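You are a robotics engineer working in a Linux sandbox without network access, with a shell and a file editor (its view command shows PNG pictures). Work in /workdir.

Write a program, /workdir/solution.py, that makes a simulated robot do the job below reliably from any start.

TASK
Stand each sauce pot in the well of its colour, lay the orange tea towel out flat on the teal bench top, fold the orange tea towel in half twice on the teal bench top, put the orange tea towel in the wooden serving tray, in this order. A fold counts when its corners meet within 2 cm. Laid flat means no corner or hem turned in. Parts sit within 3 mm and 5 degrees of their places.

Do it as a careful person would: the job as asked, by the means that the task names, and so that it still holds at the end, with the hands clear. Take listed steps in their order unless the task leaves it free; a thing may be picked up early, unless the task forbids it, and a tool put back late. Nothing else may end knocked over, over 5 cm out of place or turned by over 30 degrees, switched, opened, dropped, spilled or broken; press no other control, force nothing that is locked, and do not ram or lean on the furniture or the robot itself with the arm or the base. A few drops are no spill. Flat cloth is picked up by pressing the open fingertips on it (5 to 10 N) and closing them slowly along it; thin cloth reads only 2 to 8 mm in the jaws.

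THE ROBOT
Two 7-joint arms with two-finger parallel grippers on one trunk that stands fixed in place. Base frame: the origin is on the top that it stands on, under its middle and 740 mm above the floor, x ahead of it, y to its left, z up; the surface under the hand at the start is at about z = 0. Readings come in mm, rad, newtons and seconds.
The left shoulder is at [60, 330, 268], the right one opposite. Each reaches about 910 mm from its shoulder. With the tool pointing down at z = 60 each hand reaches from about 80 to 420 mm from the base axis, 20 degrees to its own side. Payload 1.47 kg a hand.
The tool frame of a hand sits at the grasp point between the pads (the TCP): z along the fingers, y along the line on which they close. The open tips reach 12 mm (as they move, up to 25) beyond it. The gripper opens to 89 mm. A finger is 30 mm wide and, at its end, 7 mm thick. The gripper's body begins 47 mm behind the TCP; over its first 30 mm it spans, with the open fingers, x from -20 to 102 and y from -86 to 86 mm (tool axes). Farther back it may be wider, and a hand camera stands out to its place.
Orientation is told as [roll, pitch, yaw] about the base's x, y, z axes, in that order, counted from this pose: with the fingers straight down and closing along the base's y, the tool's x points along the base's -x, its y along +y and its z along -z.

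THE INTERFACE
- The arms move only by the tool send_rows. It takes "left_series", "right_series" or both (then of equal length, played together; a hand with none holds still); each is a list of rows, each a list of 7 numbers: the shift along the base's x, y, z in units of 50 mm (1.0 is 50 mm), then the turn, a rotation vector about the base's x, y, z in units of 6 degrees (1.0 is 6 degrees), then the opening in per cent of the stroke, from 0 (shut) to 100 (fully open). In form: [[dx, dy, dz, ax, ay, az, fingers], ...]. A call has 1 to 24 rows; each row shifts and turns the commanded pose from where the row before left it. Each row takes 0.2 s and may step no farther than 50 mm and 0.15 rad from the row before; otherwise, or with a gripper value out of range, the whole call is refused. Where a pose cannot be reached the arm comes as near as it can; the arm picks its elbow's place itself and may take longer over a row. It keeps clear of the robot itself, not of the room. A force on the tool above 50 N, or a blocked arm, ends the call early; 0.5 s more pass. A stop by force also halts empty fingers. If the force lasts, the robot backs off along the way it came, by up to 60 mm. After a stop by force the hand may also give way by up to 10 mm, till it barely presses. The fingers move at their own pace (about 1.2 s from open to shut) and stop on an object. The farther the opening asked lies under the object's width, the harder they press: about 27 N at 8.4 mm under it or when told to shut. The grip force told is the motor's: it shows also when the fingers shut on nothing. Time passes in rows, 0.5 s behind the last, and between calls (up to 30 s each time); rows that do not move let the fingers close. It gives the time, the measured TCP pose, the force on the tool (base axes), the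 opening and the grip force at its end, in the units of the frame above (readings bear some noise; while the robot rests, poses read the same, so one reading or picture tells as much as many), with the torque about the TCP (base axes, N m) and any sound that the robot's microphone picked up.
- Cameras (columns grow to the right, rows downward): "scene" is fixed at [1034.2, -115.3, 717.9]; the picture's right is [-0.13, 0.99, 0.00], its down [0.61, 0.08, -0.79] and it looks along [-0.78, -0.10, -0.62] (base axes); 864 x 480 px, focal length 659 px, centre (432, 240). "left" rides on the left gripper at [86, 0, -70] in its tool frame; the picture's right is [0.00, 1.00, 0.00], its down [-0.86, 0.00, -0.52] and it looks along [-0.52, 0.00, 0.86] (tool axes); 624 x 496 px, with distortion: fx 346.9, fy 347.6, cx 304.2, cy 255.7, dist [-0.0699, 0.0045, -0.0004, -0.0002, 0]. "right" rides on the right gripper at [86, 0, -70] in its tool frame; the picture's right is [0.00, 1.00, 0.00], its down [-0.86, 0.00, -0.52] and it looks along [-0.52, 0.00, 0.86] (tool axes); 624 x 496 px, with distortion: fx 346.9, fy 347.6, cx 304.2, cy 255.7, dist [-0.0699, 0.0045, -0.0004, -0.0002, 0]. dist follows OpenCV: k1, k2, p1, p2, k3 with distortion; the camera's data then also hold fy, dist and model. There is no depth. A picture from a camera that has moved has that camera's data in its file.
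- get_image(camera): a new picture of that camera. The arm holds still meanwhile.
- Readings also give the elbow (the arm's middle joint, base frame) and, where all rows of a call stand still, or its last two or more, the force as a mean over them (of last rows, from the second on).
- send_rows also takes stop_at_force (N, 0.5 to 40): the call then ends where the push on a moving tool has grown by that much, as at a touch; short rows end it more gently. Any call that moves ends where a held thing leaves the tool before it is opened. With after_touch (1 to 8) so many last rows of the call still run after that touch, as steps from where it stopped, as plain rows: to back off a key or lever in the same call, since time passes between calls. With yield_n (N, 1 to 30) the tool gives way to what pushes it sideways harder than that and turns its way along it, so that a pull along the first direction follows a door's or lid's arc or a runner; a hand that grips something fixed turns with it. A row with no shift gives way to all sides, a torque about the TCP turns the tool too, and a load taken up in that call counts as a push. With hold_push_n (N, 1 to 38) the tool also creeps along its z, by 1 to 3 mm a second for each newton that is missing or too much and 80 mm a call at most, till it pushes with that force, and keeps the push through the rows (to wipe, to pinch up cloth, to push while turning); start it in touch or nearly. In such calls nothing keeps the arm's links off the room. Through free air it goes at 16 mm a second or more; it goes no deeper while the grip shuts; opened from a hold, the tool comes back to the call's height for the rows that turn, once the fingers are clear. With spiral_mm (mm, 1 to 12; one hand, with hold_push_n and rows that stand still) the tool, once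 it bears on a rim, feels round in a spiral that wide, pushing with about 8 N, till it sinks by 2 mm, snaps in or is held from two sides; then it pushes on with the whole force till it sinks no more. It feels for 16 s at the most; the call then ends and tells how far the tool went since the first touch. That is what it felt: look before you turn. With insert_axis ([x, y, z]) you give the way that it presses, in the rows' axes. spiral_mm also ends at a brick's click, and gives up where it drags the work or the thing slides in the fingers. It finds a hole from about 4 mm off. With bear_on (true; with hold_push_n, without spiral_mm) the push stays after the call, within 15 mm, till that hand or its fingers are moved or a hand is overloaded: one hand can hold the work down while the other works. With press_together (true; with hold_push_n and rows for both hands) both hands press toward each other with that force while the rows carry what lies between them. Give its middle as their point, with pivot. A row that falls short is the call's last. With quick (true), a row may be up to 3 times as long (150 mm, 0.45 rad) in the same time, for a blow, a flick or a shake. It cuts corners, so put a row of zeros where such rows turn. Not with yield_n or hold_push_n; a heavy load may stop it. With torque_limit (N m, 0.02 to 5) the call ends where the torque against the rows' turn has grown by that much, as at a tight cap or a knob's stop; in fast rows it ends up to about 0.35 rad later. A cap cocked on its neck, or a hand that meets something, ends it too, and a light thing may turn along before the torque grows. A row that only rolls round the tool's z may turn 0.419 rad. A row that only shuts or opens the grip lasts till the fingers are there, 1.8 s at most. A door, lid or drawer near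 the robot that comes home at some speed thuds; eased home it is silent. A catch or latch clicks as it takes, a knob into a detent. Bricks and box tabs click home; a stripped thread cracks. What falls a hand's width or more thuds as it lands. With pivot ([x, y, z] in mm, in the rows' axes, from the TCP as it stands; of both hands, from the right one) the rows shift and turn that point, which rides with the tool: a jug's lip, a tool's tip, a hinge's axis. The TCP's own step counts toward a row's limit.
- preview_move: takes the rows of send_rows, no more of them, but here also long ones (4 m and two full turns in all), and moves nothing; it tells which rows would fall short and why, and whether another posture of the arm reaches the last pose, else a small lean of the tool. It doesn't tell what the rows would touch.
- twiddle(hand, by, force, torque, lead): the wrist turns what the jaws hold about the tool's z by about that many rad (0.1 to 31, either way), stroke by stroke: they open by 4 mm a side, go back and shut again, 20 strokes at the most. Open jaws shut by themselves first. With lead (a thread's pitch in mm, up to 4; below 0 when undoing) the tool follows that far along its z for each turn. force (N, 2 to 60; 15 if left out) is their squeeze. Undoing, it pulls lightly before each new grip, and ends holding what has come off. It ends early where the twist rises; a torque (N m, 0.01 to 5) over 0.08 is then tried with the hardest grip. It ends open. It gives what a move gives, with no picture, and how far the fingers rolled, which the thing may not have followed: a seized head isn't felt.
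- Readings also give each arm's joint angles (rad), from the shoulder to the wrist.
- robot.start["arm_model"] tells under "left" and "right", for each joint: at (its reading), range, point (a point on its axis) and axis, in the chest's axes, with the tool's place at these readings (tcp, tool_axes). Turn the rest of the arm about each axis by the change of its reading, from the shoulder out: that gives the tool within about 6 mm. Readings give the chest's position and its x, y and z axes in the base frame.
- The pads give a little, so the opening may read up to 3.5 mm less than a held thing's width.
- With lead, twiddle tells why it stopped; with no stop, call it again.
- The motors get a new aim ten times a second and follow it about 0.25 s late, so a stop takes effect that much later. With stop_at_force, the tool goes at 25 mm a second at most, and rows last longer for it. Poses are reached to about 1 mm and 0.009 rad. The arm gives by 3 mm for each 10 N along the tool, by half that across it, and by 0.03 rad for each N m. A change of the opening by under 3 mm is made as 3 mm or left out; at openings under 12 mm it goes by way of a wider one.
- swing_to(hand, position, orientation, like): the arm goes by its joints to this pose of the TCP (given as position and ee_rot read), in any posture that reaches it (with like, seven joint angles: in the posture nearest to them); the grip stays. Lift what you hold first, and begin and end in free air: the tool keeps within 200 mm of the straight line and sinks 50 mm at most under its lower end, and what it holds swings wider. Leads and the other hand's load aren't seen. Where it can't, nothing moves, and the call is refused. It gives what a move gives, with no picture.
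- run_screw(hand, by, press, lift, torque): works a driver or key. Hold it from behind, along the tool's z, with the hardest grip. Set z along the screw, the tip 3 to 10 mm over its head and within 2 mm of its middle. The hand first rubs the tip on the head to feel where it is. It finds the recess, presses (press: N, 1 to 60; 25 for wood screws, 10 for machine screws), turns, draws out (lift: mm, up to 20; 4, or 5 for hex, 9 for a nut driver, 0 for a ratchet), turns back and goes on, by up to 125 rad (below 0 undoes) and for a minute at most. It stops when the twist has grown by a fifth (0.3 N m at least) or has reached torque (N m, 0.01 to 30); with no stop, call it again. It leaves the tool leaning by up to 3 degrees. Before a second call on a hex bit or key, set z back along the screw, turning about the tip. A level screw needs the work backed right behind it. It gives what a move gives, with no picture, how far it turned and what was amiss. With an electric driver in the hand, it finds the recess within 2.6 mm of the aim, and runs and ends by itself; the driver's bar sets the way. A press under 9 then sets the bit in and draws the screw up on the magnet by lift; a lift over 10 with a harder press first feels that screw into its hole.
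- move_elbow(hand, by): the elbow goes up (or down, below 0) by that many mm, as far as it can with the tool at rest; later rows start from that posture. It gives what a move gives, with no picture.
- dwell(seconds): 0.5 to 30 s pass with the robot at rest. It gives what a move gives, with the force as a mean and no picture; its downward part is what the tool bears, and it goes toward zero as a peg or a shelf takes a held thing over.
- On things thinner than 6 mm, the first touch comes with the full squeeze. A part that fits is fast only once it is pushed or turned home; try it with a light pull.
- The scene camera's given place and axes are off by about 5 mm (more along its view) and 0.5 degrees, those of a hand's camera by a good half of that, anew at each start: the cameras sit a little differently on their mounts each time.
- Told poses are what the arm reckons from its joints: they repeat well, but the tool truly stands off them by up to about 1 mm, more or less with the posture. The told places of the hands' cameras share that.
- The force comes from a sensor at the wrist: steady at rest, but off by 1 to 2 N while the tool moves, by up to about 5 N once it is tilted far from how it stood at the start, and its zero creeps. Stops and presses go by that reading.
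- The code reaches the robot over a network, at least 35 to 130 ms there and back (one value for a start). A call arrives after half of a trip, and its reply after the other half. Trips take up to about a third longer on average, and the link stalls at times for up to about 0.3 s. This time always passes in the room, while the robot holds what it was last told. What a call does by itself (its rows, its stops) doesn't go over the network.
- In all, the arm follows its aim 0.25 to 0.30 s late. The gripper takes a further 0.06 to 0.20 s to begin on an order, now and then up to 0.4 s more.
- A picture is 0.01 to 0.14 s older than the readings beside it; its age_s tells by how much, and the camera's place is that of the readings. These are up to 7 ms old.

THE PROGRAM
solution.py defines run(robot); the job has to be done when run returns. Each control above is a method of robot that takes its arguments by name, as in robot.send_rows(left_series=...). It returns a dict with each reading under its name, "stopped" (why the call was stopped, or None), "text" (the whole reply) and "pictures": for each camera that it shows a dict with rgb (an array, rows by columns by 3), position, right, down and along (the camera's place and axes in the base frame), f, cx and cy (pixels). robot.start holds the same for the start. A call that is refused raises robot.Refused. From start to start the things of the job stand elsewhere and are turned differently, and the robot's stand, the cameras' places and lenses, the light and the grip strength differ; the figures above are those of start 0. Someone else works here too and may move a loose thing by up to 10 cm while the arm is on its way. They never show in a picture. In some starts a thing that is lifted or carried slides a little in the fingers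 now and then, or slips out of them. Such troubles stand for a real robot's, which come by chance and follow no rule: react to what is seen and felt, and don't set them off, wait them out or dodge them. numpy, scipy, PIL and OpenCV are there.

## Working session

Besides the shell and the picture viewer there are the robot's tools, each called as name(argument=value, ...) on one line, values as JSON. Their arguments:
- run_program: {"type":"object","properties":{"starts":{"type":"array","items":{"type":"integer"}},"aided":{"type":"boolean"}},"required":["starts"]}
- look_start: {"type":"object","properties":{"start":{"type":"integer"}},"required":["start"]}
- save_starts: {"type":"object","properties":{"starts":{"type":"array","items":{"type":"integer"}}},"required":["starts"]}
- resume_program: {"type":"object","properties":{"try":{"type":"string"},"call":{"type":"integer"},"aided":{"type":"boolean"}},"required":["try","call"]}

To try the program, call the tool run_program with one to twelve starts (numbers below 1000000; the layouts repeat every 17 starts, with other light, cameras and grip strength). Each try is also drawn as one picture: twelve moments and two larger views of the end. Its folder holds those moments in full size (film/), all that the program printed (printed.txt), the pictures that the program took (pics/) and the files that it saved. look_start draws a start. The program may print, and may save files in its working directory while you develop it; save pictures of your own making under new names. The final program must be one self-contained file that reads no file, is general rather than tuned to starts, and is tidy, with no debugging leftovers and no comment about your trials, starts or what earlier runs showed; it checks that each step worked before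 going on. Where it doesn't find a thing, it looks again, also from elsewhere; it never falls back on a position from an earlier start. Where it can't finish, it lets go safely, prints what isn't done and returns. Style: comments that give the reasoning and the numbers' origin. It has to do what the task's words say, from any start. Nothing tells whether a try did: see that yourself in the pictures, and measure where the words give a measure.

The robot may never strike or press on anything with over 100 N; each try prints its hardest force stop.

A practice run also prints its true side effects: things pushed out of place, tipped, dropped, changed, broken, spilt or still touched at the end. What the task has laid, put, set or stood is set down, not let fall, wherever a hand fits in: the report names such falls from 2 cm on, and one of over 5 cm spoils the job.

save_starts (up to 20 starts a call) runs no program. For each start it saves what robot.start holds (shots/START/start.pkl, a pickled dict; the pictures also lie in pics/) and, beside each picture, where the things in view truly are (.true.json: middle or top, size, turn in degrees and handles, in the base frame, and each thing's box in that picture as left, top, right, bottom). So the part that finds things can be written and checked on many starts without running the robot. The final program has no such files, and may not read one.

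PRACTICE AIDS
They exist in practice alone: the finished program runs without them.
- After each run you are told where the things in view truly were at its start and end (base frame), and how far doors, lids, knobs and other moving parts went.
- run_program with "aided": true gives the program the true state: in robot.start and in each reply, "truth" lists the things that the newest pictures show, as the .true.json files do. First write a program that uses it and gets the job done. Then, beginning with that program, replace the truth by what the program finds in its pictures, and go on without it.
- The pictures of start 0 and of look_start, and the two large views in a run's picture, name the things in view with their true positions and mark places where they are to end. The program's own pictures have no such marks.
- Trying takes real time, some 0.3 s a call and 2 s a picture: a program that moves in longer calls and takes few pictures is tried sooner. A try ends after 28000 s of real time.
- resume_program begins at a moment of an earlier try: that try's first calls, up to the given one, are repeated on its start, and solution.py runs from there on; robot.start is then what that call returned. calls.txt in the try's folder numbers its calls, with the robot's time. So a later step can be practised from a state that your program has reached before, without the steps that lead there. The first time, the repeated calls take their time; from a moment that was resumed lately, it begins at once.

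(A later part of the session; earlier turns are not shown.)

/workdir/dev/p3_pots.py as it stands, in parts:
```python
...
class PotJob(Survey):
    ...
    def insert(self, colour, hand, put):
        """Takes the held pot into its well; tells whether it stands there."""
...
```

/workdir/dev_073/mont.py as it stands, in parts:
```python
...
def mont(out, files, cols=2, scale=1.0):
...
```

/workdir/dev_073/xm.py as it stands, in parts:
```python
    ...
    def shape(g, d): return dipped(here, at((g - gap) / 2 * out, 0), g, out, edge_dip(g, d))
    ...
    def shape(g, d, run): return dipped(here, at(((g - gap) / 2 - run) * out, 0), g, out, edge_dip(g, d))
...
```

```bash
cd /workdir; cat dev/pv3.py dev/rp.py dev/sm.py; grep -n -A12 "FLATTEN hem" runs/074_start80/log.txt | head -80
```

```text
"""pv3.py out cols cell minshare regex runs: towel pictures (by see_towel) whose next FLATTEN/TIDY line matches"""
import sys,glob,re; sys.path.insert(0,'/workdir/dev')
from o1 import *
def items(run,pat,lo):
    L=[l for l in open(f'/workdir/runs/{run}/log.txt')]
    F=sorted((f for f in glob.glob(f'/workdir/runs/{run}/pics/*.png') if '/000_' not in f),key=lambda f:int(f.split('/')[-1].split('_')[0]))
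    for i,l in enumerate(L):
        if l.startswith('STATE'):
            b=max(k for k in range(i) if L[k].startswith('  pic '))
            nx=next((x for x in L[i+1:] if re.match('FLATTEN|TIDY|FOLD|CARRY|STATE',x)),'')
            m=re.search(r'\(([0-9.]+) ',L[b])
            if m and float(m.group(1))>=lo and re.search(pat,l.strip()+' '+nx): yield F[int(re.search(r'#(\d+)',L[b]).group(1))-1],L[b],nx
if __name__=='__main__':
    ims=[]
    for run in sys.argv[6:]:
        for f,l,nx in items(run,sys.argv[5],float(sys.argv[4])):
            im=draw(f,float(sys.argv[3])); cv2.putText(im,'t'+l.split()[4]+' '+nx.strip()[:24],(30,42),0,.4,(255,255,255),1)
            m=re.search(r'(\[\[.*?\]\])',l)
            if m:
                for p in json.loads(m.group(1)): cv2.circle(im,draw.px(np.array(p[:2])),4,(0,0,255),1)
            ims.append(im)
    mont(sys.argv[1],ims[:48],int(sys.argv[2]))
import sys,glob; sys.path.insert(0,'/workdir/dev')
from o1 import *
F=sorted(glob.glob('/workdir/runs/%s/pics/*.png'%sys.argv[1]),key=lambda f:int(f.split('/')[-1].split('_')[0]))
F=[f for f in F if "/000_" not in f][int(__import__("os").environ.get("S",0)):]
I=[int(a) for a in sys.argv[4:]] or range(1,len(F)+1)
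ims=[]
for i in I:
    im=cv2.resize(cv2.imread(F[i-1]),None,fx=float(sys.argv[3]),fy=float(sys.argv[3]),interpolation=cv2.INTER_AREA); cv2.putText(im,'#%d'%i,(4,14),0,.5,(0,255,255),1); ims.append(im)
mont('/workdir/v/a.png',ims,int(sys.argv[2]))
"""sm.py RUN [starts]: one-line summaries of the towel stage"""
import sys,glob,re
for d in sorted(glob.glob(f'/workdir/runs/{sys.argv[1]}_start*'),key=lambda d:int(d.split('start')[-1])):
    s=d.split('start')[-1]
    if sys.argv[2:] and s not in sys.argv[2:]: continue
    out=[];sh='';t=''
    for l in open(d+'/log.txt'):
        m=re.match(r'  pic #\d+ \w+ t (\d+) \(([0-9.]+) ',l)
        if m: t=m.group(1); sh='%.2f'%float(m.group(2)); sh=sh[1:] if sh[0]=='0' else sh
        elif l.startswith('area'): out.append('area'+l.split()[2])
        elif l.startswith('STATE'): out.append(('|'+sh) if l.split()[1]=='0' else f'\n   S{l.split()[1]}@{t}')
        elif l.startswith('FLATTEN'): out.append({'heap':'H','trailed':'T','hem':'L','next':'K'}[l.split()[1]])
        elif l.startswith('  span'): out.append('+' if l.split()[2]=='1' else '-')
        elif l.startswith('KEEP'): out.append('(%s%s)'%(sh,'v' if l.split()[2]=='True' else ''))
        elif l.startswith('  tilt'): out.append(('' if 'right' in l else '<')+l.split()[2]+(',' if 'left' in l else '/'+l.split()[3]+'>'))
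        elif l.startswith('  turnover'): out.append('o')
        elif l.startswith('  lifted'): out.append(' lift'+l.split()[1])
        elif l.startswith('TIDY drag'): out.append('?')
        elif l.startswith('  drag') and out[-1]=='?': out[-1]='d'
        elif l.startswith('TIDY corner'): out.append('c')
        elif l.startswith('SPREAD'): out.append(' '+re.search(r'\(.*?\)',l).group(0))
        elif l.startswith('FOLD'): out.append(' F' if not l.startswith('FOLD ()') else ' F0')
        elif l.startswith('CARRY'): out.append(' C')
        elif l.startswith('  hems'): out.append(' h'+l.split()[1])
        elif l.startswith('  landing'): out.append(' land')
        elif l.startswith('   MOVED'): out.append('M')
        elif l.startswith('   UNREACH'): out.append('U')
        elif l.startswith('   no come_down'): out.append('N')
        elif l.startswith('   FENCE'): out.append('Z')
        elif l.startswith('   STOP'): out.append('!' if 'force' in l or 'blocked' in l else '~')
        elif l.startswith(('END','GIVEUP','Traceback')): out.append(' '+l.strip()[:40])
        elif l.startswith('done'): out.append(' '+l.split()[1])
    print(s,'(%d)'%(int(s)%17),''.join(out))
99:FLATTEN hem 472
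100-  pinch ((right [274,-441,3] 83.3 2.8) (left [307,-149,2] 83.2 2.4)) 488
101-  span 299 -1 (2.4 2.8) 494
102-  lay 0 0
103-  tilt left 35 0
104-  tilt right 35 0
105-  scene #44 325 {30 [[503,-52,0],[502,-439,4],[273,-446,5],[269,-61,1]] 0.83} (2.4 2.8)
106-  drag 40
107-  pic #45 right t 517 (0.934 ([358,-247] 90.2 [395,283]) [385,266] [389,280] [0.5,3.1,5.1,2.4] 0.924) {11 [[492,-51,1],[494,-438,4],[220,-445,11],[218,-55,1]] 0.99}
108-STATE 0 517 
109-TIDY drag True [-1.0,-0.0] 11.8 (61.8) 517
110-TIDY drag False [-0.0,1.0] 2.49 (52.5) 517
111-  drag 52.5
--
121:FLATTEN hem 532
122-  pinch ((right [449,-359,1] 89.9 2.4) (left [448,-61,2] 90 2.4)) 548
123-  span 301 1 (2.4 2.4) 555
124-  lay 60 45
125-  tilt left 35 12
126-  tilt right 25 12
127-  scene #49 362 {27 [[421,-55,1],[422,-448,1],[221,-451,12],[216,-63,1]] 0.74} (2.4 2.4)
128-  drag 65
129-  pic #50 right t 579 (0.722 ([392,-251] 90 [397,214]) [387,201] [394,214] [13.1,13.7,4.6,0.3] 0.685) {21 [[498,-55,1],[503,-444,1],[290,-448,12],[295,-55,1]] 0.75}
130-  pic #51 right t 580 (0.72 ([392,-252] 90 [397,214]) [388,201] [395,212] [15.2,13.6,6.1,0.3] 0.737) {21 [[498,-55,1],[503,-444,1],[290,-448,12],[295,-55,1]] 0.75}
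131-STATE 0 580 
132-TIDY drag True [-1.0,0.0] 11 (61) 580
133-  drag 21
--
140:FLATTEN hem 598
141-  pinch ((right [311,-404,2] 88.6 2.4) (left [316,-108,2] 88.6 2.4)) 615
142-  span 300 -1 (2.4 2.4) 622
143-  lay 0 0
144-  tilt left 35 12
145-  tilt right 35 12
146-  scene #55 404 {29 [[493,-51,1],[497,-445,2],[288,-414,10],[281,-60,1]] 0.77} (2.4 2.4)
147-  drag 50
148-  pic #56 right t 644 (0.723 ([324,-248] 90 [400,218]) [387,204] [397,215] [3.06,4.67,3.27,1.67] 1) {22 [[427,-48,1],[434,-443,2],[223,-427,22],[224,-53,4]] 0.76}
149-STATE 0 644 
150-TIDY drag True [-1.0,0.0] 62.5 (80) 644
151-TIDY drag True [1.0,-0.0] 62.5 (100) 644
152-  drag 65
--
158:FLATTEN hem 663
159-  pinch ((right [440,-397,1] 89 2.4) (left [444,-103,2] 89 2.4)) 679
160-  span 298 1 (2.4 2.4) 685
161-  lay 60 45
162-  tilt left 35 12
163-  tilt right 25 12
164-  scene #60 443 {26 [[421,-54,1],[424,-446,1],[218,-444,14],[212,-59,1]] 0.76} (2.4 2.4)
165-  drag 70
166-  pic #61 right t 709 (0.717 ([395,-249] 90 [400,208]) [387,206] [395,208] [11.7,12.8,3.7,2.0] 0.672) {21 [[503,-55,-1],[507,-443,1],[295,-444,13],[297,-53,1]] 0.75}
167-  pic #62 right t 710 (0.713 ([397,-249] 89.5 [400,209]) [387,204] [396,207] [13.2,15.2,3.6,1.2] 0.676) {21 [[503,-55,-1],[507,-443,1],[295,-444,13],[297,-53,1]] 0.75}
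168-STATE 0 710 
169-  hem [290,-448] 10 0.85 ([330,-403] [333,-104]) -1 True
170-  hem [293,-58] 10 0.884 ([333,-104] [330,-403]) -1 True
171:FLATTEN hem 710
172-  pinch ((right [331,-403,2] 89.3 2.8) (left [333,-106,2] 89.3 2.4)) 720
173-  span 299 -1 (2.4 2.4) 726
174-  lay 0 0
175-  tilt left 35 0
176-  tilt right 35 0
177-  scene #64 472 {26 [[501,-53,1],[505,-445,2],[274,-445,9],[271,-57,1]] 0.85} (2.4 2.4)
178-  drag 35
179-   swivel right 1.68 0.0303 0.538
180-  pic #65 right t 751 (0.946 ([361,-248] 90.3 [393,278]) [386,270] [392,278] [5.2,12.0,6.8,3.1] 0.705) {12 [[499,-52,1],[503,-446,2],[227,-443,12],[225,-55,1]] 1}
181-  pic #66 right t 753 (0.945 ([361,-248] 90 [394,277]) [386,270] [392,276] [5.3,12.3,7.1,2.5] 0.706) {12 [[499,-52,1],[503,-446,2],[227,-443,12],[225,-55,1]] 1}
182-STATE 0 753 
183-TIDY drag True [-1.0,-0.0] 11.2 (61.2) 753
--
234:FLATTEN hem 956
235-  pinch ((right [238,-434,5] 91.8 2.4) (left [229,-142,2] 91.5 2.4)) 973
236-  span 300 -1 (2.4 2.4) 980
237-  lay 0 0
238-  tilt left 35 12
239-  tilt right 35 12
240-  scene #85 632 {23 [[496,-53,1],[494,-448,1],[283,-448,6],[287,-56,1]] 0.77} (2.4 2.4)
241-  drag 50
242-  pic #86 right t 1003 (0.721 ([329,-253] 87.7 [398,216]) [387,204] [395,211] [2.0,3.7,7.6,2.9] 1) {20 [[439,-56,1],[428,-451,1],[223,-444,20],[233,-56,2]] 0.76}
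243-STATE 0 1003 
244-TIDY drag True [-1.0,0.04] 62.3 (80) 1003
```

```bash
cd /workdir; cat dev/p1t_see.py
```

```text
# --------------------------------------------------------- finding the towel

# Measured in pictures of the towel lying flat: its sides, and how far inside a long and
# a short hem a pale stripe runs.
LONG, SHORT = 400.0, 280.0
STRIPE_IN, STRIPE_PITCH = (19.5, 39.0), 39.0

# The sides point away from the corner; the cloth lies anticlockwise from the first.
Corner = namedtuple("Corner", "place sides angle crooked")
Hem = namedtuple("Hem", "marks first last score")   # the axes there: along it, and inward
Tip = namedtuple("Tip", "place spot plain corner")   # where to pinch it; in plain view; a true corner


def disc(radius):
    return cv2.getStructuringElement(cv2.MORPH_ELLIPSE, (2 * radius + 1,) * 2)


def line_through(points):
    """A point on the best line, and its direction from the first point to the last."""
    way = np.linalg.svd(points - points.mean(axis=0))[2][0]
    return points.mean(axis=0), way * np.sign(way @ (points[-1] - points[0]))


def crossing(p, a, q, b):
    return p + a * np.linalg.lstsq(np.c_[a, -b], q - p, rcond=None)[0][0]


def find_heap(views, bench, tray):
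    """The crumpled towel as two posts to keep off, a wide low and a narrow high one."""
    grid = Grid(bench.min(axis=0), bench.max(axis=0), 4.0)
    orange = (grid.share(views, "orange", 25.0) > 0.3) & (depth_in(tray.footprint, grid.xy) < -10)
    points = outline(ndimage.binary_opening(ndimage.binary_closing(orange, iterations=3), iterations=2))
    if len(points) < 40:
        return []
    middle, radius = cv2.minEnclosingCircle(grid.place(points[:, ::-1]).astype(np.float32))
    return [(*middle, 0.9 * radius, 0, 40), (*middle, 0.5 * radius, 0, 90)]


class Outline:
    """The towel's outline on the level z, within the polygon `region`, from one picture:
    a point every 2 mm, anticlockwise. `free` tells where bare bench shows just outside
    it, so that it is the cloth's edge there and not that of something hiding the cloth.
    Wood is close to the towel's colour: all that `tray` hides is left out, and without a
    tray to leave out, the towel is taken to lie on wood and only its orange counts."""

    def __init__(self, view, region, tray, z=2.0):
        self.view, self.region, self.z = view, region, z
        grid = Grid(region.min(axis=0), region.max(axis=0), 1.5)
        allowed = depth_in(region, grid.xy) > 0
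        if tray is not None:
            foot, eye = tray.footprint, view.origin
            tops = eye[:2] + (foot - eye[:2]) * (eye[2] - z) / (eye[2] - WALL_Z)
            allowed &= depth_in(cv2.convexHull(np.r_[foot, tops].astype(np.float32))[:, 0], grid.xy) < -6
        orange, cloth = (((view.sample(view.mask[m], at(grid.xy, z)) > 0.5) & allowed).astype(np.uint8)
                         for m in ("orange", "cloth"))
        orange = cv2.morphologyEx(orange, cv2.MORPH_OPEN, np.ones((2, 2), np.uint8)) & orange
        mask = cv2.morphologyEx(orange, cv2.MORPH_CLOSE, disc(6))
        if tray is not None:
            # The pale stripes count only beside orange: the arms have nearly their colour.
            cloth &= depth_in(region, grid.xy) > 10   # and so has the floor
            mask = cv2.morphologyEx(mask | cloth & cv2.dilate(orange, disc(9)), cv2.MORPH_CLOSE, disc(2))
        border = outline(cv2.morphologyEx(mask, cv2.MORPH_OPEN, disc(2)))
        self.found = len(border) > 60
        if not self.found:
            return
        self.cells = grid.xy[cv2.fillPoly(np.zeros_like(mask), [border], 1) > 0]
        self.share = len(self.cells) * grid.cell ** 2 / (LONG * SHORT)   # of the flat towel's area
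        self.middle = self.cells.mean(axis=0)
        points = ndimage.gaussian_filter1d(grid.place(border[:, ::-1]), 1.0, axis=0, mode="wrap")
        if cv2.contourArea(points.astype(np.float32), oriented=True) < 0:
            points = points[::-1]
        run = np.cumsum(np.linalg.norm(points - np.roll(points, 1, axis=0), axis=1))
        even = np.arange(0.0, run[-1], 2.0)
        points = np.stack([np.interp(even, run, c, period=run[-1]) for c in points.T], axis=1)
        along = np.roll(points, -2, axis=0) - np.roll(points, 2, axis=0)
        self.outward = -left_of(along) / np.maximum(np.linalg.norm(along, axis=1, keepdims=True), 1e-6)
        self.points = points + grid.cell / 2 * self.outward   # the border ran through the cells' middles
        teal = view.sample(view.mask["teal"], at(self.points + 6 * self.outward, z))
        self.free = ndimage.uniform_filter1d(teal, 7, mode="wrap") > 0.35

    def nearest(self, place):
        return int(np.linalg.norm(self.points - place, axis=1).argmin())

    def depth(self, place):
        """How far a place lies inside the outline; below 0 outside."""
        return cv2.pointPolygonTest(self.points.astype(np.float32), tuple(map(float, place)), True)

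    def stretch(self, i, first, last):
        """The outline from `first` to `last` mm past its point i; before it below 0."""
        return self.points[(i + np.linspace(first / 2, last / 2, 24).round().astype(int)) % len(self.points)]

    @cached_property
    def corners(self):
        """Where the outline turns outward by 35 degrees or more within 30 mm either way."""
        points, count = self.points, len(self.points)
        ahead, behind = (np.roll(points, k, axis=0) - points for k in (-15, 15))
        angles = np.degrees(np.arctan2(*behind.T[::-1]) - np.arctan2(*ahead.T[::-1])) % 360
        sharpest = ndimage.minimum_filter1d(angles, 25, mode="wrap")
        corners = []
        for i in np.nonzero((angles == sharpest) & (angles < 145))[0]:
            if self.free[(i + np.arange(-18, 19)) % count].mean() < 0.85:
                continue
            parts = self.stretch(i, 6, 52), self.stretch(i, -6, -52)
            (p, a), (q, b) = map(line_through, parts)
            meet = crossing(p, a, q, b)
            crooked = float(np.std(parts[0] @ left_of(a)) + np.std(parts[1] @ left_of(b)))
            corners.append(Corner(meet if dist(meet, points[i]) < 12 else points[i], (a, b),
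                                  (heading(b) - heading(a)) % 360, crooked))
        return corners

    @cached_property
    def box(self):
        """The tightest rectangle round it: middle, direction of the long side, size."""
        middle, size, yaw = cv2.minAreaRect(self.points.astype(np.float32))
        return np.array(middle), yaw + 90 * (size[0] < size[1]), np.array(sorted(size, reverse=True))

    @cached_property
    def frame(self):
        """That rectangle's corners, anticlockwise; the first two share a long side."""
        return rectangle(*self.box)

    @cached_property
    def spans(self):
        """The cloth's length and its width, each on seven lines spread over the rectangle."""
        middle, yaw, size = self.box
        local = (self.points - middle) @ direction([yaw, yaw + 90]).T
        return np.array([[np.ptp(local[np.abs(local[:, 1 - k] - line) < 2.5, k])
                          for line in np.linspace(-1, 1, 7) * max(size[1 - k] / 2 - 25, 0)] for k in (0, 1)])

    @cached_property
    def cuts(self):
        """How much of each corner is missing: how far the cloth stays from where its two
        sides would meet. Unlike the rectangle's corner, that holds for skewed cloth too."""
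        cuts = []
        for i in map(self.nearest, self.frame):
            meet = crossing(*line_through(self.stretch(i, 35, 110)), *line_through(self.stretch(i, -35, -110)))
            cuts.append(dist(meet, self.points[self.nearest(meet)]))
        return np.array(cuts)

    def axis(self, toward):
        """The direction of its length that points more or less that way."""
        return direction(self.box[1]) * np.copysign(1.0, direction(self.box[1]) @ toward)

    def end(self, way):
        """The middle of the side of its rectangle that faces `way`, on the cloth's edge."""
        middle = self.box[0]
        near = np.abs((self.points - middle) @ left_of(way)) < 15
        return middle + ((self.points[near] - middle) @ way).max() * way

    def hem_share(self, a, b, stripe_in):
        """How much of the outline from a anticlockwise to b is a true hem and not a fold,
        told by the pale stripe that runs `stripe_in` mm inside a hem."""
        i = self.nearest(a)
        part = self.stretch(i, 20, 2 * ((self.nearest(b) - i) % len(self.points)) - 20)
        inside = part[:, None] + np.outer(stripe_in + np.array([-2.5, 0, 2.5]), left_of(unit(b - a)))
        orange = self.view.sample(self.view.mask["orange"], at(inside, self.z))
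        return float((orange.min(axis=1) < 0.3).mean())

    def weave(self, origin, along, inward, turns, span, cell):
        """Fits the stripes of flat cloth in a patch beside a hem. The patch's `cell` is
        given along the hem and inward, from a corner or a stripe's end at `origin`. It may
        shift by `span` mm and turn. Returns the correlation, the origin and the turn."""
        u, v = Grid(*np.transpose(cell), 3.0).xy.reshape(-1, 2).T
        near = np.minimum(*(np.abs(x % STRIPE_PITCH - STRIPE_PITCH / 2) for x in (u + STRIPE_PITCH / 2, v)))
        stripes = (9.0 - near).clip(0, 6)   # 12 mm wide, and blurred
        stripes = unit(stripes - stripes.mean())
        shifts = Grid((-span, -span), (span + 1, span + 1), 2.0).xy.reshape(-1, 2)
        fits = []
        for turn in turns:
            axes = np.array([along, inward]) @ direction([turn, turn + 90])
            pale = self.view.sample(self.view.pale, at(origin + shifts[:, None] + np.c_[u, v] @ axes, self.z)).clip(0.5, 0.9)
            pale -= pale.mean(axis=1, keepdims=True)
            scores = pale @ stripes / (np.linalg.norm(pale, axis=1) + 0.2)
            fits.append((float(scores.max()), origin + shifts[scores.argmax()], axes))
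        return max(fits, key=lambda f: f[0])

    def face(self):
        """How well the stripes of one flat piece cover its rectangle, counted from a corner."""
        frame, cell = self.frame, [(10, side - 20) for side in self.box[2]]
        return max(self.weave(frame[k], unit(frame[k ^ 1] - frame[k]), unit(frame[3 - k] - frame[k]), (-2, 0, 2), 10, cell)[0]
                   for k in range(4))

    @cached_property
    def hems(self):
        """The long hems that start at a true corner, told from a fold's corner by the
        stripes, each followed from stripe to stripe as far as it lies flat and uncovered."""
        hems = []
        for corner in self.corners:
            a, b = corner.sides
            middle = heading(unit(a) + unit(b))
            fits = [self.weave(corner.place, *direction([middle - s, middle + s]), range(-15, 16, 5), 6, ((13, 62), (9, 50)))
                    for s in (45, -45)]
            score, origin, axes = max(fits, key=lambda f: f[0])
            if score < 0.72 or abs(corner.angle - 90) > 30:
                continue
            marks, first = [origin, origin + STRIPE_PITCH * axes[0]], axes
            while len(marks) < 10:
                fit, place, turned = self.weave(marks[-1] + STRIPE_PITCH * axes[0], *axes, (-6, -3, 0, 3, 6), 4, ((-26, 20), (8, 38)))
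                # Where the stripes run on beyond it, the line is no hem.
                if fit < 0.75 or self.weave(place, *turned, (0,), 0, ((-26, 20), (-38, -8)))[0] > 0.7:
                    break
                marks.append(place)
                axes = turned
            hems.append(Hem(np.array(marks), first, axes, score))
        return hems

    def tip(self, way, near=None):
        """The end that lies farthest along `way`, of those within 60 mm of `near` if that is
        given. It is pinched in the middle of the cloth 28 mm in. But a true corner that lies
        flat is pinched well inside its hems, which takes no other layer and kinks no edge."""
        astray = 0 if near is None else np.linalg.norm(self.points - near, axis=1) > 60
        i = (self.points @ way - 1e4 * astray).argmax()
        plain = self.free[(i + np.arange(-10, 11)) % len(self.free)].mean() > 0.6
        for hem in self.hems:
            if dist(hem.marks[0], self.points[i]) < 18:
                return Tip(self.points[i], hem.marks[0] + (42.0, 42.0) @ hem.first, plain, True)
        ring = self.cells[np.abs(np.linalg.norm(self.cells - self.points[i], axis=1) - 28) < 6]
        return Tip(self.points[i], ring.mean(axis=0) if len(ring) else self.middle, plain, False)

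    def bench_edge(self, guess):
        """The x of the bench's front edge beside the towel, or the guess if it does not show.
        The bench's side is teal too, so the camera must not have been beyond the edge."""
        grid = Grid((guess - 25, self.middle[1] - 160), (guess + 25, self.middle[1] + 160), 1.0)
        teal, orange = (self.view.sample(self.view.mask[m], at(grid.xy, 0.0)) for m in ("teal", "orange"))
        shown = self.view.sample(np.ones(self.view.rgb.shape[:2]), at(grid.xy, 0.0)).min(axis=0) > 0.9
        bare = shown & (teal[:8].min(axis=0) > 0.5) & (teal[-8:].max(axis=0) < 0.5) & (orange.max(axis=0) < 0.5)
        if bare.sum() < 40 or self.view.origin[0] > guess - 10:
            return guess
        return grid.xy[0, 0, 0] - 0.5 + float(np.median(teal[:, bare].sum(axis=0)))

    def still_fits(self, view):
        """Whether a later picture agrees with this outline to 10 mm, as far as it shows it. Seen
        aslant, cloth that stands up to 25 mm high covers some bench beyond its outline."""
        keep = self.free & (depth_in(self.region, self.points) > 20)
        inner, outer = (self.points[keep] + d * self.outward[keep] for d in (-12, 8))
        cloth, bench = view.mask["orange"], view.mask["teal"]
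        agree = view.sample(cloth, at(inner, self.z)).sum() + view.sample(bench, at(outer, 0.0)).sum()
        differ = (view.sample(bench, at(inner, self.z)).sum()
                  + np.min([view.sample(cloth, at(outer, z)) for z in (0.0, 25.0)], axis=0).sum())
        return differ < 0.15 * agree + 5
```

```bash
cd /workdir; python3 - <<'E'
import sys,glob; sys.path.insert(0,'/workdir/dev')
from o1 import *
F=sorted(glob.glob('/workdir/runs/074_start80/pics/*.png'),key=lambda f:int(f.split('/')[-1].split('_')[0]))
F=[f for f in F if "/000_" not in f]
ims=[]
for i in (44,45,55,56,49,50,76,77):
    im=cv2.imread(F[i-1]); print(i,F[i-1],im.shape)
    if im.shape[1]==864: im=im[150:420,130:500]
    im=cv2.resize(im,(560,420)); cv2.putText(im,'#%d'%i,(4,14),0,.5,(0,255,255),1); ims.append(im)
mont('/workdir/v/a.png',ims,2)
E
```

```text
44 /workdir/runs/074_start80/pics/368_right.png (496, 624, 3)
45 /workdir/runs/074_start80/pics/375_right.png (496, 624, 3)
55 /workdir/runs/074_start80/pics/451_right.png (496, 624, 3)
56 /workdir/runs/074_start80/pics/458_right.png (496, 624, 3)
49 /workdir/runs/074_start80/pics/407_right.png (496, 624, 3)
50 /workdir/runs/074_start80/pics/415_right.png (496, 624, 3)
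76 /workdir/runs/074_start80/pics/618_right.png (496, 624, 3)
77 /workdir/runs/074_start80/pics/627_right.png (496, 624, 3)
```

View /workdir/v/a.png

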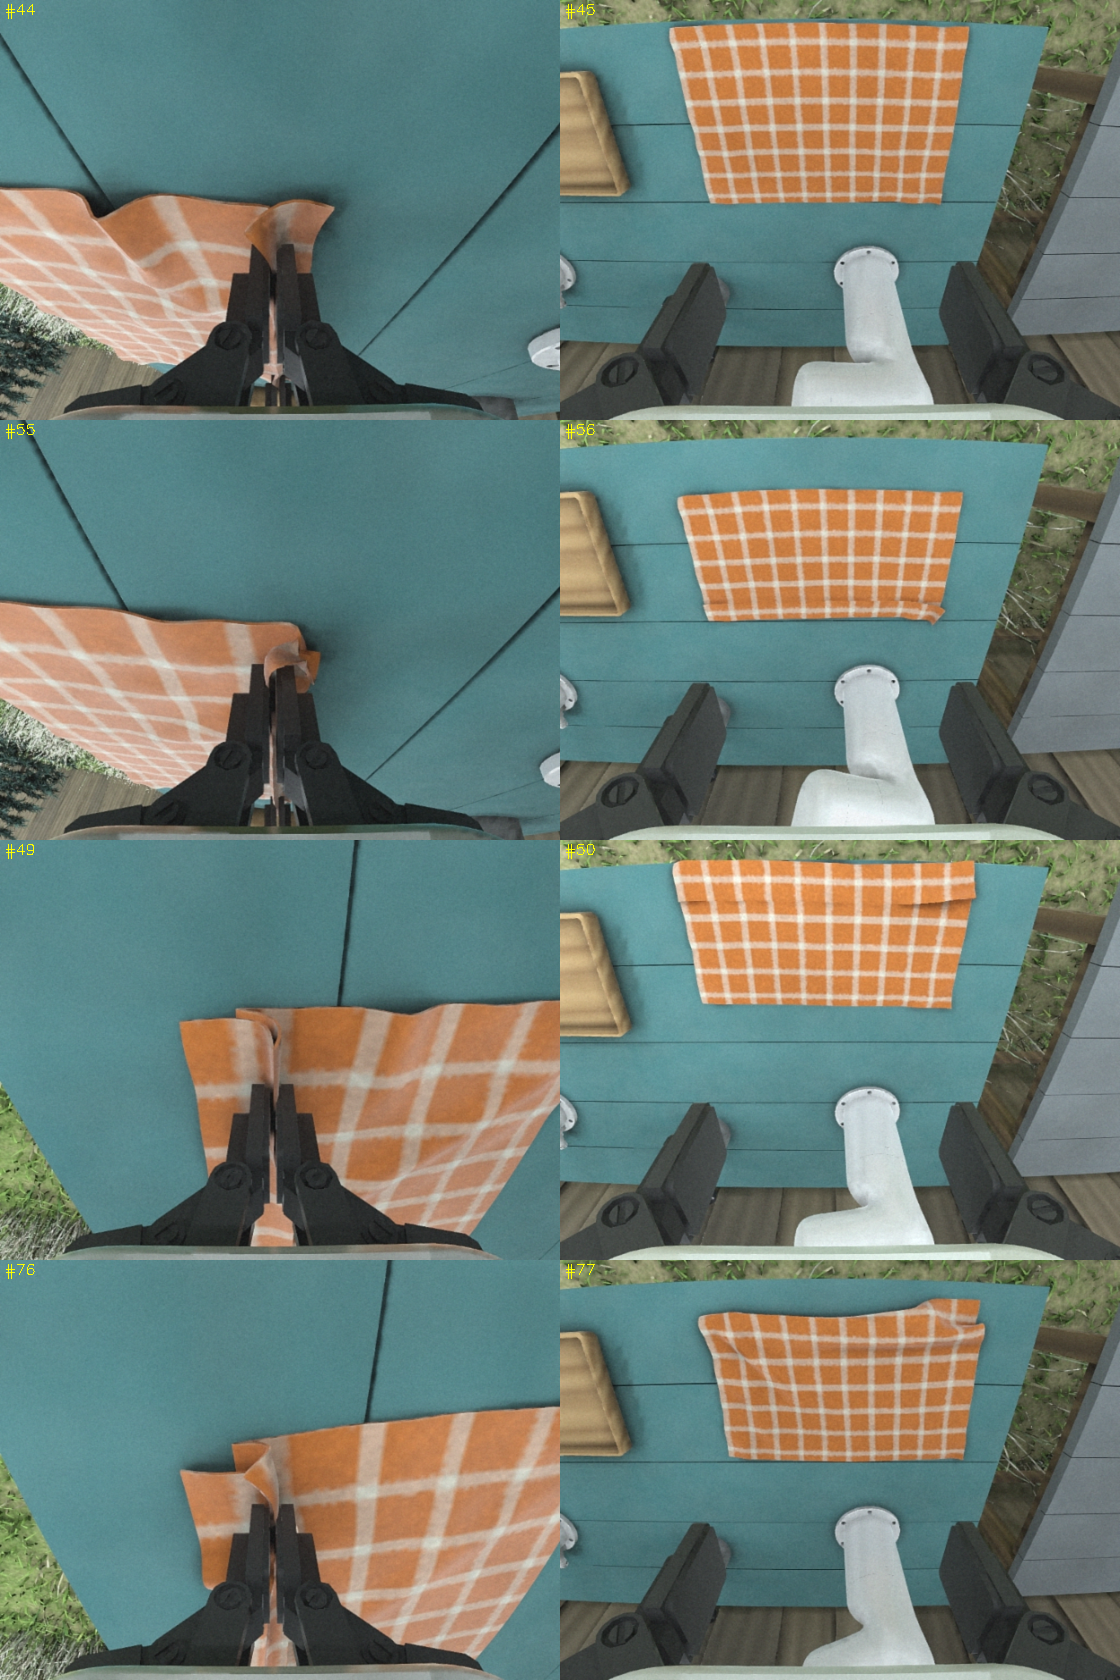

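```bash
cd /workdir; grep -n -A22 "def lay_by_hem" dev_073/p4_towel.py; grep -n -A22 "def lay_by_hem" dev_bak1/p4_towel.py | head -40; cat dev/p0_core.py
```

```text
393:    def lay_by_hem(self, way, turn_over=False):
394-        """Lays the towel with the held hem leading. The strip between the fingers and the
395-        hem hangs in front, so the hands land going backward, which draws it out. They open
396-        with the front finger on the cloth, which undoes the pinch, and drag on till all is
397-        taut again. Dragged the other way, the towel lands on its other face, and the strip
398-        is stroked out."""
399-        way = -way if turn_over else way
400-        self.lays.append(way)
401-        forward = way * AHEAD
402-        if not (self.spread(way, 80, 30) if turn_over else self.spread(way, 40, 45)):
403-            return
404-        lands = {h: self.pinch_pose(h, self.tips(h)[:2] + 45 * forward, self.yaw) for h in HANDS}
405-        if turn_over or not all(lands.values()):
406-            self.go(self.shifted(HANDS, (0.0, 7)), 14.0)
407-            self.release(HANDS, 45 * forward)
408-        elif not self.move({h: dipped(lands[h], at(self.tips(h)[:2] - 28 * forward, 8), 0.0, forward, 7.0) for h in HANDS}, 14.0):
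409-            self.drag(HANDS, forward, 80.0, 50.0)
410-
411-    @staticmethod
412-    def hem_spots(seen, hem):
413-        """Where to pinch near both ends of a long hem, or None. If its far corner does not show,
414-        the cloth may taper there, as where it is folded from corner to corner. A finger that
415-        lands beyond that fold sweeps both layers up, so the far pinch keeps 10 mm inside."""
316:    def lay_by_hem(self, outward):
317-        """Lays the towel with the pinched strips' free edges leading, so that they can be
318-        stroked out flat."""
319-        way = int(np.sign(outward * direction(self.yaw + 90)[0]))
320-        if self.spread(way):
321-            self.release(HANDS, 45 * way * AHEAD)
322-
323-    def long_hem(self, seen):
324-        """The two corners, the lead's first, that look most like the ends of a long hem."""
325-        pairs = []
326-        for a, b in itertools.permutations(seen.corners, 2):
327-            length = dist(a.place, b.place)
328-            if 300 < length < LONG + 20 and unit(a.place - b.place) @ self.side > 0.5:
329-                (p, e, m), (q, f, n) = hem_pinch(a, b.place), hem_pinch(b, a.place)
330-                if (m @ n > 0 and self.pinch_pose(self.lead, p, heading(e), EDGE_GAP)
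331-                        and self.pinch_pose(self.aid, q, heading(-f), EDGE_GAP)):
332-                    pairs.append((corner_flaw(a, b.place) + corner_flaw(b, a.place) + abs(length - LONG) / 25, a, b))
333-        LOG("  pairs", [(c, a.place, b.place) for c, a, b in pairs])
334-        # The more of the towel lies open, the surer it is that its corners are real ones.
335-        limit = 2.0 + 12 * max(0.0, seen.area / (LONG * SHORT) - 0.5)
336-        return min((p for p in pairs if p[0] < limit), key=lambda p: p[0], default=None)
337-
338-    def by_opposite_corners(self, seen):
import itertools
from collections import namedtuple
from functools import cached_property

import cv2
import numpy as np
from scipy import ndimage, optimize, signal
from scipy.spatial.transform import Rotation

HANDS = ("left", "right")
UP = np.array([0.0, 0.0, 1.0])
TOOL_DOWN = np.diag([-1.0, 1.0, -1.0])   # tool axes at roll = pitch = yaw = 0
TEAL = np.array([0.345, 0.51, 0.51])     # the bench's colour in a neutral picture
STROKE = 89.0                            # mm between the fully open fingers


class GiveUp(Exception):
    """A step cannot be finished; the message says what is not done."""


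# ----------------------------------------------------------------- geometry

def unit(v):
    return np.asarray(v, float) / max(np.linalg.norm(v), 1e-9)


def dist(a, b):
    return float(np.linalg.norm(np.subtract(a, b)))


def heading(v):
    return float(np.degrees(np.arctan2(v[1], v[0])))


def direction(degrees):
    return np.stack([np.cos(np.radians(degrees)), np.sin(np.radians(degrees))], axis=-1)


def left_of(v):
    return np.stack([-v[..., 1], v[..., 0]], axis=-1)


def wrap(degrees):
    return (degrees + 180.0) % 360.0 - 180.0


def at(xy, z):
    """Points from their x, y (any further coordinate is dropped) and a height."""
    xy = np.asarray(xy, float)[..., :2]
    return np.concatenate([xy, np.broadcast_to(z, xy.shape[:-1])[..., None]], axis=-1)


def climb(score, start, span):
    """The best point of `score` within `span` of `start`, by ever finer grids."""
    square = np.array(list(itertools.product(range(-6, 7), repeat=2)), float)
    for step in (span / 6, span / 24, span / 96):
        places = start + step * square
        scores = score(places)
        start = places[scores.argmax()]
    return start, float(scores.max())


class Pose:
    """A tool pose: the TCP, the yaw and the lean, in degrees. The camera sits on the
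    side opposite to direction(yaw) and looks that way. The lean tells how far the
    fingers point away from straight down: toward direction(yaw), and to its left."""

    def __init__(self, p, yaw, lean=(0.0, 0.0)):
        self.p, self.yaw, self.lean = np.array(p, float), float(yaw), np.array(lean, float)

    @classmethod
    def leaning(cls, p, yaw, level):
        """The same, with the lean given as a vector in the base's x and y."""
        return cls(p, yaw, (np.dot(level, direction(yaw)), np.dot(level, direction(yaw + 90))))

    @classmethod
    def of(cls, p, axes):
        level = np.degrees(np.arccos(np.clip(-axes[2, 2], -1, 1))) * unit(axes[:2, 2])
        upright = (cls(p, 0.0, level).axes @ TOOL_DOWN).T @ axes
        return cls.leaning(p, heading(-upright[:2, 0]), level)

    @property
    def axes(self):
        tilt = Rotation.from_rotvec([self.lean[1], -self.lean[0], 0.0], degrees=True)
        return (Rotation.from_euler("z", self.yaw, degrees=True) * tilt).as_matrix() @ TOOL_DOWN

    def moved(self, shift):
        return Pose(self.p + shift, self.yaw, self.lean)

    def to(self, p):
        return Pose(p, self.yaw, self.lean)

    def toward(self, other, s):
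        return Pose(self.p + s * (other.p - self.p), self.yaw + s * (other.yaw - self.yaw),
                    self.lean + s * (other.lean - self.lean))


class View:
    """One picture with its camera model."""

    def __init__(self, picture, mount=np.zeros(6)):
        self.picture = picture
        self.rgb = np.ascontiguousarray(picture["rgb"])
        told = np.array([picture[k] for k in ("right", "down", "along")], float).T
        # `mount` is how far the camera truly sits off its told place, in its own axes.
        self.origin = np.array(picture["position"], float) + told @ mount[:3]
        self.axes = told @ Rotation.from_rotvec(mount[3:], degrees=True).as_matrix()
        self.K = np.array([[picture["f"], 0, picture["cx"]],
                           [0, picture.get("fy", picture["f"]), picture["cy"]], [0, 0, 1.0]])
        self.lens = np.array(picture.get("dist", np.zeros(5)), float)

    def project(self, points):
        """Pixels of base-frame points; far outside the picture for those not in front."""
        points = np.asarray(points, float)
        c = (points.reshape(-1, 3) - self.origin) @ self.axes
        x, y = (c[:, :2] / np.maximum(c[:, 2:], 1e-3)).T
        r2 = np.minimum(x * x + y * y, 3.0)   # the lens polynomial holds only in the picture
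        k1, k2, p1, p2, k3 = self.lens[:5]
        radial = 1 + r2 * (k1 + r2 * (k2 + r2 * k3))
        u = x * radial + 2 * p1 * x * y + p2 * (r2 + 2 * x * x)
        v = y * radial + 2 * p2 * x * y + p1 * (r2 + 2 * y * y)
        pixels = np.c_[u, v] * self.K[[0, 1], [0, 1]] + self.K[:2, 2]
        pixels[c[:, 2] < 1] = -1e4
        return np.clip(pixels, -1e4, 1e4).reshape(points.shape[:-1] + (2,))

    def rays(self, pixels):
        flat = cv2.undistortPoints(np.asarray(pixels, float).reshape(-1, 1, 2), self.K, self.lens)
        rays = np.c_[flat.reshape(-1, 2), np.ones(len(flat))] @ self.axes.T
        return rays / np.linalg.norm(rays, axis=1, keepdims=True)

    def on_level(self, pixels, z):
        """x, y where the pixels' rays meet the level plane at height z."""
        rays = self.rays(pixels)
        reach = (z - self.origin[2]) / np.minimum(rays[:, 2:], -1e-3)
        return (self.origin + rays * reach)[:, :2].reshape(np.shape(pixels))

    def sample(self, image, points):
        """The image's values at base-frame points; 0 outside the picture."""
        pixels = self.project(points).astype(np.float32)
        count = pixels.size // 2
        block = np.resize(pixels, (count // 1024 + 1, 1024, 2))   # remap limits a side's length
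        values = cv2.remap(np.asarray(image, np.float32), block, None, cv2.INTER_LINEAR)
        return values.reshape(block.size // 2, -1)[:count].reshape(pixels.shape[:-1] + image.shape[2:])

    @cached_property
    def colour(self):
        """The picture, smoothed and scaled so that the bench has its usual teal:
        that takes out each camera's brightness and colour cast."""
        rgb = cv2.GaussianBlur(self.rgb.astype(np.float32) / 255.0, (0, 0), 0.7)
        h, s, v = cv2.split(cv2.cvtColor(rgb, cv2.COLOR_RGB2HSV))
        bench = (h > 140) & (h < 220) & (s > 0.15) & (v > 0.25)
        if bench.mean() < 0.02:
            return rgb
        return rgb * (TEAL / np.median(rgb[bench], axis=0)).astype(np.float32)

    @cached_property
    def pale(self):
        """Blue over green: mango 0.4, towel 0.53, wood 0.72, the towel's stripes 0.87.
        Unlike the hue, that also holds where a bright picture's red is cut off."""
        return self.colour[..., 2] / np.maximum(self.colour[..., 1], 0.02)

    @cached_property
    def mask(self):
        """Pixels by material. Each limit lies between the hues of the balanced
        materials: chilli 5, towel 24, wood 33, mango 44, mint 109, bench 180."""
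        h, s, v = cv2.split(cv2.cvtColor(self.colour, cv2.COLOR_RGB2HSV))
        dark = (s < 0.2) & (v < 0.36)
        return {"teal": (h > 150) & (h < 210) & (s > 0.14) & (v > 0.16),
                "red": ((h < 13) | (h > 345)) & (s > 0.42) & (v > 0.2),
                "yellow": (h > 38) & (h < 66) & (s > 0.46) & (v > 0.3),
                "green": (h > 90) & (h < 135) & (s > 0.28) & (v > 0.18),
                "white": (s < 0.13) & (v > 0.48),
                "wood": (h > 27) & (h < 38) & (s > 0.33) & (s < 0.56) & (v > 0.2),
                "orange": (h > 13) & (v > 0.2) & ((h < 29) & (s > 0.5) | (h < 41) & (np.abs(self.pale - 0.55) < 0.08)),
                "cloth": (self.colour[..., 0] > self.colour[..., 1] - 0.04) & (v > 0.25) & ~dark,
                "dark": dark}


# ------------------------------------------------------------------- motion

def row(a, b, gap):
    """The row from one pose to another, in the interface's units."""
    turn = Rotation.from_matrix(b.axes @ a.axes.T).as_rotvec(degrees=True)
    return np.r_[(b.p - a.p) / 50.0, turn / 6.0, np.clip(100.0 * gap / STROKE, 0.0, 100.0)].round(6).tolist()


class Chain:
    """One arm's joints, from arm_model. The robot follows rows with the least turn of
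    its joints, so that the elbow drifts aside; the same rule here foretells where to."""

    def __init__(self, model, chest):
        self.points, self.axes = chest + model["point"], np.array(model["axis"])
        self.zero, self.range = np.array(model["at"]), np.array(model["range"])
        self.tcp, self.tool = chest + model["tcp"], np.array(model["tool_axes"]).T

    def state(self, joints):
        """A point on each joint's axis, these axes, the TCP and the tool's axes."""
        turn, shift, points, axes = np.eye(3), np.zeros(3), [], []
        for point, axis, angle in zip(self.points, self.axes, joints - self.zero):
            points.append(turn @ point + shift)
            axes.append(turn @ axis)
            step = cv2.Rodrigues(axis * angle)[0]
            turn, shift = turn @ step, shift + turn @ (point - step @ point)
        return np.array(points), np.array(axes), turn @ self.tcp + shift, turn @ self.tool

    def solve(self, joints, p, tool):
        """The nearest joints for a tool pose close by, and the way in which they can
        turn without moving the tool. 300 mm count as much as a radian."""
        for _ in range(2):
            points, axes, tcp, now = self.state(joints)
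            rates = np.c_[np.cross(axes, tcp - points) / 300, axes].T
            error = np.r_[(p - tcp) / 300, cv2.Rodrigues(tool @ now.T)[0][:, 0]]
            joints = joints + rates.T @ np.linalg.solve(rates @ rates.T + 1e-4 * np.eye(6), error)
        return joints, np.linalg.svd(rates)[2][6]

    def follow(self, joints, poses):
        track = [joints]
        for pose in poses:
            track.append(self.solve(track[-1], pose.p, pose.axes)[0])
        return np.array(track)

    def swivels(self, joints, stray):
        """Other postures with the same tool pose, as far as a swing by the joints takes
        the tool no more than `stray` mm off its place."""
        held = self.state(joints)[2:]
        for sign in (1, -1):
            there, free = self.solve(joints, *held)
            way = sign * free
            for _ in range(6):
                there, free = self.solve(there + 0.25 * way, *held)
                way = free * np.sign(free @ way)
                if dist(self.state((joints + there) / 2)[2], held[0]) > stray:
                    break
                yield there


class Arms:
    """Both arms: keeps the latest readings and turns way points into rows."""

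    def __init__(self, robot):
        self.robot, self.now = robot, robot.start
        model = robot.start["arm_model"]
        chest = np.array(robot.start["chest position"], float)
        self.chain = {h: Chain(model[h], chest) for h in HANDS}
        self.shoulder = {h: self.chain[h].points[0] for h in HANDS}
        # The two arms count their joints about the upright in opposite senses.
        self.sense = {h: np.sign(model[h]["axis"][0][2]) for h in HANDS}
        self.gap = {h: float(robot.start[h + "_opening"]) for h in HANDS}
        self.mount = {camera: np.zeros(6) for camera in HANDS + ("scene",)}

    def note(self, reply):
        self.now = {**self.now, **reply}
        return reply

    def bearing(self, hand, p):
        return heading(np.subtract(p[:2], self.shoulder[hand][:2]))

    def twist(self, hand, pose):
        """The wrist's turn from the middle of its range, where the camera is on the
        side away from the shoulder. The joint ends at 175 degrees either way."""
        return wrap(pose.yaw - self.bearing(hand, pose.p) - 180.0)

    def unwound(self, hand, pose):
        """The pose with its yaw counted from that middle: between two such yaws the wrist
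        does not cross its stop."""
        return Pose(pose.p, self.bearing(hand, pose.p) + 180.0 + self.twist(hand, pose), pose.lean)

    def pose(self, hand):
        """The measured pose, its yaw counted on through the wrist joint's turn."""
        axes = Rotation.from_euler("xyz", self.now[hand + "_ee_rot"]).as_matrix() @ TOOL_DOWN
        pose = Pose.of(self.now[hand + "_position"], axes)
        joint = -self.sense[hand] * np.degrees(self.joints(hand)[6])
        near = self.bearing(hand, pose.p) + 180.0 + joint
        pose.yaw = near + wrap(pose.yaw - near)
        return pose

    def joints(self, hand):
        return np.array(self.now[hand + "_joint angles"], float)

    def opening(self, hand):
        return float(self.now[hand + "_opening"])

    def force(self, hand):
        return np.array(self.now[hand + "_contact_force"], float)

    def wrench(self, hand):
        return np.array([self.now[hand + "_contact_force"], self.now[hand + "_torque"]], float)

    def rows(self, paths, step, row_turn=0.14):
        """Rows through the way points, the hands keeping in time with each other; the
        interface allows 50 mm and 0.15 rad a row."""
        paths = {h: [p] if isinstance(p, Pose) else list(p) for h, p in paths.items()}
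        here = {h: self.pose(h) for h in paths}
        series = {h: [] for h in paths}
        for k in range(max(map(len, paths.values()), default=0)):
            there, count = {}, 1
            for h, path in paths.items():
                goal = there[h] = self.unwound(h, path[min(k, len(path) - 1)])
                turn = np.radians(np.hypot(goal.yaw - here[h].yaw, dist(goal.lean, here[h].lean)))
                count = max(count, int(np.ceil(dist(goal.p, here[h].p) / step)),
                            int(np.ceil(turn / row_turn)))
            for h in paths:
                way = [here[h].toward(there[h], s) for s in np.linspace(0, 1, count + 1)]
                series[h] += [row(a, b, self.gap[h]) for a, b in zip(way, way[1:])]
            here = there
        return series

    def send(self, series, **options):
        """Plays rows, 24 to a call; returns why they were stopped, or None."""
        for k in range(0, max(map(len, series.values()), default=0), 24):
            part = {h + "_series": rows[k:k + 24] for h, rows in series.items()}
            stopped = self.note(self.robot.send_rows(**part, **options))["stopped"]
            if stopped:
                return stopped
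        return None

    def move(self, paths, step=48.0, **options):
        return self.send(self.rows(paths, step), **options)

    def reaches(self, paths):
        """Asks the robot whether it could follow these way points from where it is."""
        series = self.rows(paths, step=400.0, row_turn=1.5)
        try:
            reply = self.robot.preview_move(**{h + "_series": r for h, r in series.items()})
        except self.robot.Refused:
            return False
        return "short" not in reply["text"]

    def off(self, hand, goal):
        """How far the hand is from a pose, in mm; a degree counts as a millimetre."""
        here = self.pose(hand)
        turn = Rotation.from_matrix(goal.axes @ here.axes.T).magnitude()
        return dist(here.p, goal.p) + float(np.degrees(turn))

    def settle(self, hand, goal):
        """A move ends up to 1 mm off its aim; a short step takes most of that out."""
        for _ in range(2):
            if self.off(hand, goal) > 0.6:
                self.move({hand: goal})

    def grip(self, gaps):
        self.gap.update(gaps)
        return self.send({h: [row(self.pose(h), self.pose(h), gap)] for h, gap in gaps.items()})

    def look(self, camera):
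        reply = self.note(self.robot.get_image(camera=camera))
        return View(reply["pictures"][camera], self.mount[camera])

    def swing(self, hand, pose, like=None):
        """Goes by the joints, by default to a plain posture: elbow up, wrist near its
        middle. Tells whether the robot did so."""
        if like is None:
            turn = self.sense[hand] * np.radians([self.bearing(hand, pose.p), -self.twist(hand, pose)])
            like = [turn[0], -0.2, 0.0, 1.9, 0.0, 1.4, turn[1]]
        angles = Rotation.from_matrix(pose.axes @ TOOL_DOWN.T).as_euler("xyz")
        try:
            reply = self.robot.swing_to(hand=hand, position=pose.p.tolist(),
                                        orientation=angles.tolist(), like=[float(a) for a in like])
        except self.robot.Refused:
            return False
        return not self.note(reply)["stopped"]
```

```bash
cd /workdir; for f in runs/*/log.txt; do l=$(grep -m1 -E "^STATE 2|^FOLD" $f); [ -n "$l" ] && echo "$f $l"; done | awk '{print}' | tail -50 | cut -c1-150; ls runs | tail -70 | tr '\n' ' '
```

```text
runs/011_start8/log.txt FOLD1 r t=140.5 [400.6,-79.4,379.7] [-11.8,-0.0] F [-0.7,0.2,0.3] o 88.3 g 0.1
runs/012_start8/log.txt FOLD1 r t=157.8 [400.3,-120.1,380.0] [-11.7,-0.2] F [-0.1,-0.5,0.1] o 88.7 g 0
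runs/017_start17/log.txt FOLD1 664
runs/031_start38/log.txt STATE 2 663
runs/031_start41/log.txt STATE 2 621
runs/031_start45/log.txt STATE 2 795
runs/033_start35/log.txt STATE 2 561
runs/033_start41/log.txt STATE 2 709
runs/033_start45/log.txt STATE 2 728
runs/039_start35/log.txt FOLD right [354,-447] [352,-48] 180 42 510
runs/047_start35/log.txt FOLD right [354,-447] [352,-48] 180 510
runs/048_start35/log.txt FOLD right [352,-48] [354,-447] -180 510
runs/049_start35/log.txt FOLD right [352,-48] [354,-447] -180 510
runs/050_start35/log.txt FOLD right [352,-48] [354,-447] -180 510
runs/051_start35/log.txt FOLD right [352,-48] [354,-447] -180 510
runs/059_start35/log.txt FOLD ((2.56 right 180)) [354,-447] [352,-48] 510
runs/060_start35/log.txt FOLD ((2.61 right 180)) [354,-447] [352,-48] 510
runs/070_start35/log.txt FOLD ((1.97 right 180)) [354,-447] [352,-48] 510
runs/073_start55/log.txt STATE 2 895 0.879
runs/073_start56/log.txt STATE 2 406 0.871
runs/073_start58/log.txt STATE 2 762 0.882
runs/073_start60/log.txt STATE 2 610 0.902
runs/073_start64/log.txt STATE 2 1089 0.905
runs/073_start65/log.txt STATE 2 874 0.869
runs/073_start67/log.txt STATE 2 630 0.909
runs/074_start68/log.txt STATE 2 620 0.816
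runs/074_start74/log.txt STATE 2 1046 0.854
runs/074_start77/log.txt STATE 2 849 0.846
runs/074_start81/log.txt STATE 2 860 0.915
runs/074_start83/log.txt STATE 2 865 0.9
033_start36 033_start37 033_start39 033_start41 033_start45 033_start47 033_start48 034_start35 035_start35 036_start35 037_start35 038_start35 039_start35 040_start35 041_start35 042_start35 043_start35 044_start35 045_start35 046_start35 047_start35 048_start35 049_start35 050_start35 051_start35 052_start35 053_start35 054_start35 055_start35 056_start35 057_start35 058_start35 059_start35 060_start35 061_start35 062_start35 063_start35 064_start35 065_start35 066_start35 067_start35 068_start35 069_start35 070_start35 071_start0 072_start1 073_start51 073_start53 073_start55 073_start56 073_start57 073_start58 073_start60 073_start62 073_start63 073_start64 073_start65 073_start67 074_start68 074_start69 074_start70 074_start72 074_start73 074_start74 074_start77 074_start78 074_start79 074_start80 074_start81 074_start83 
```

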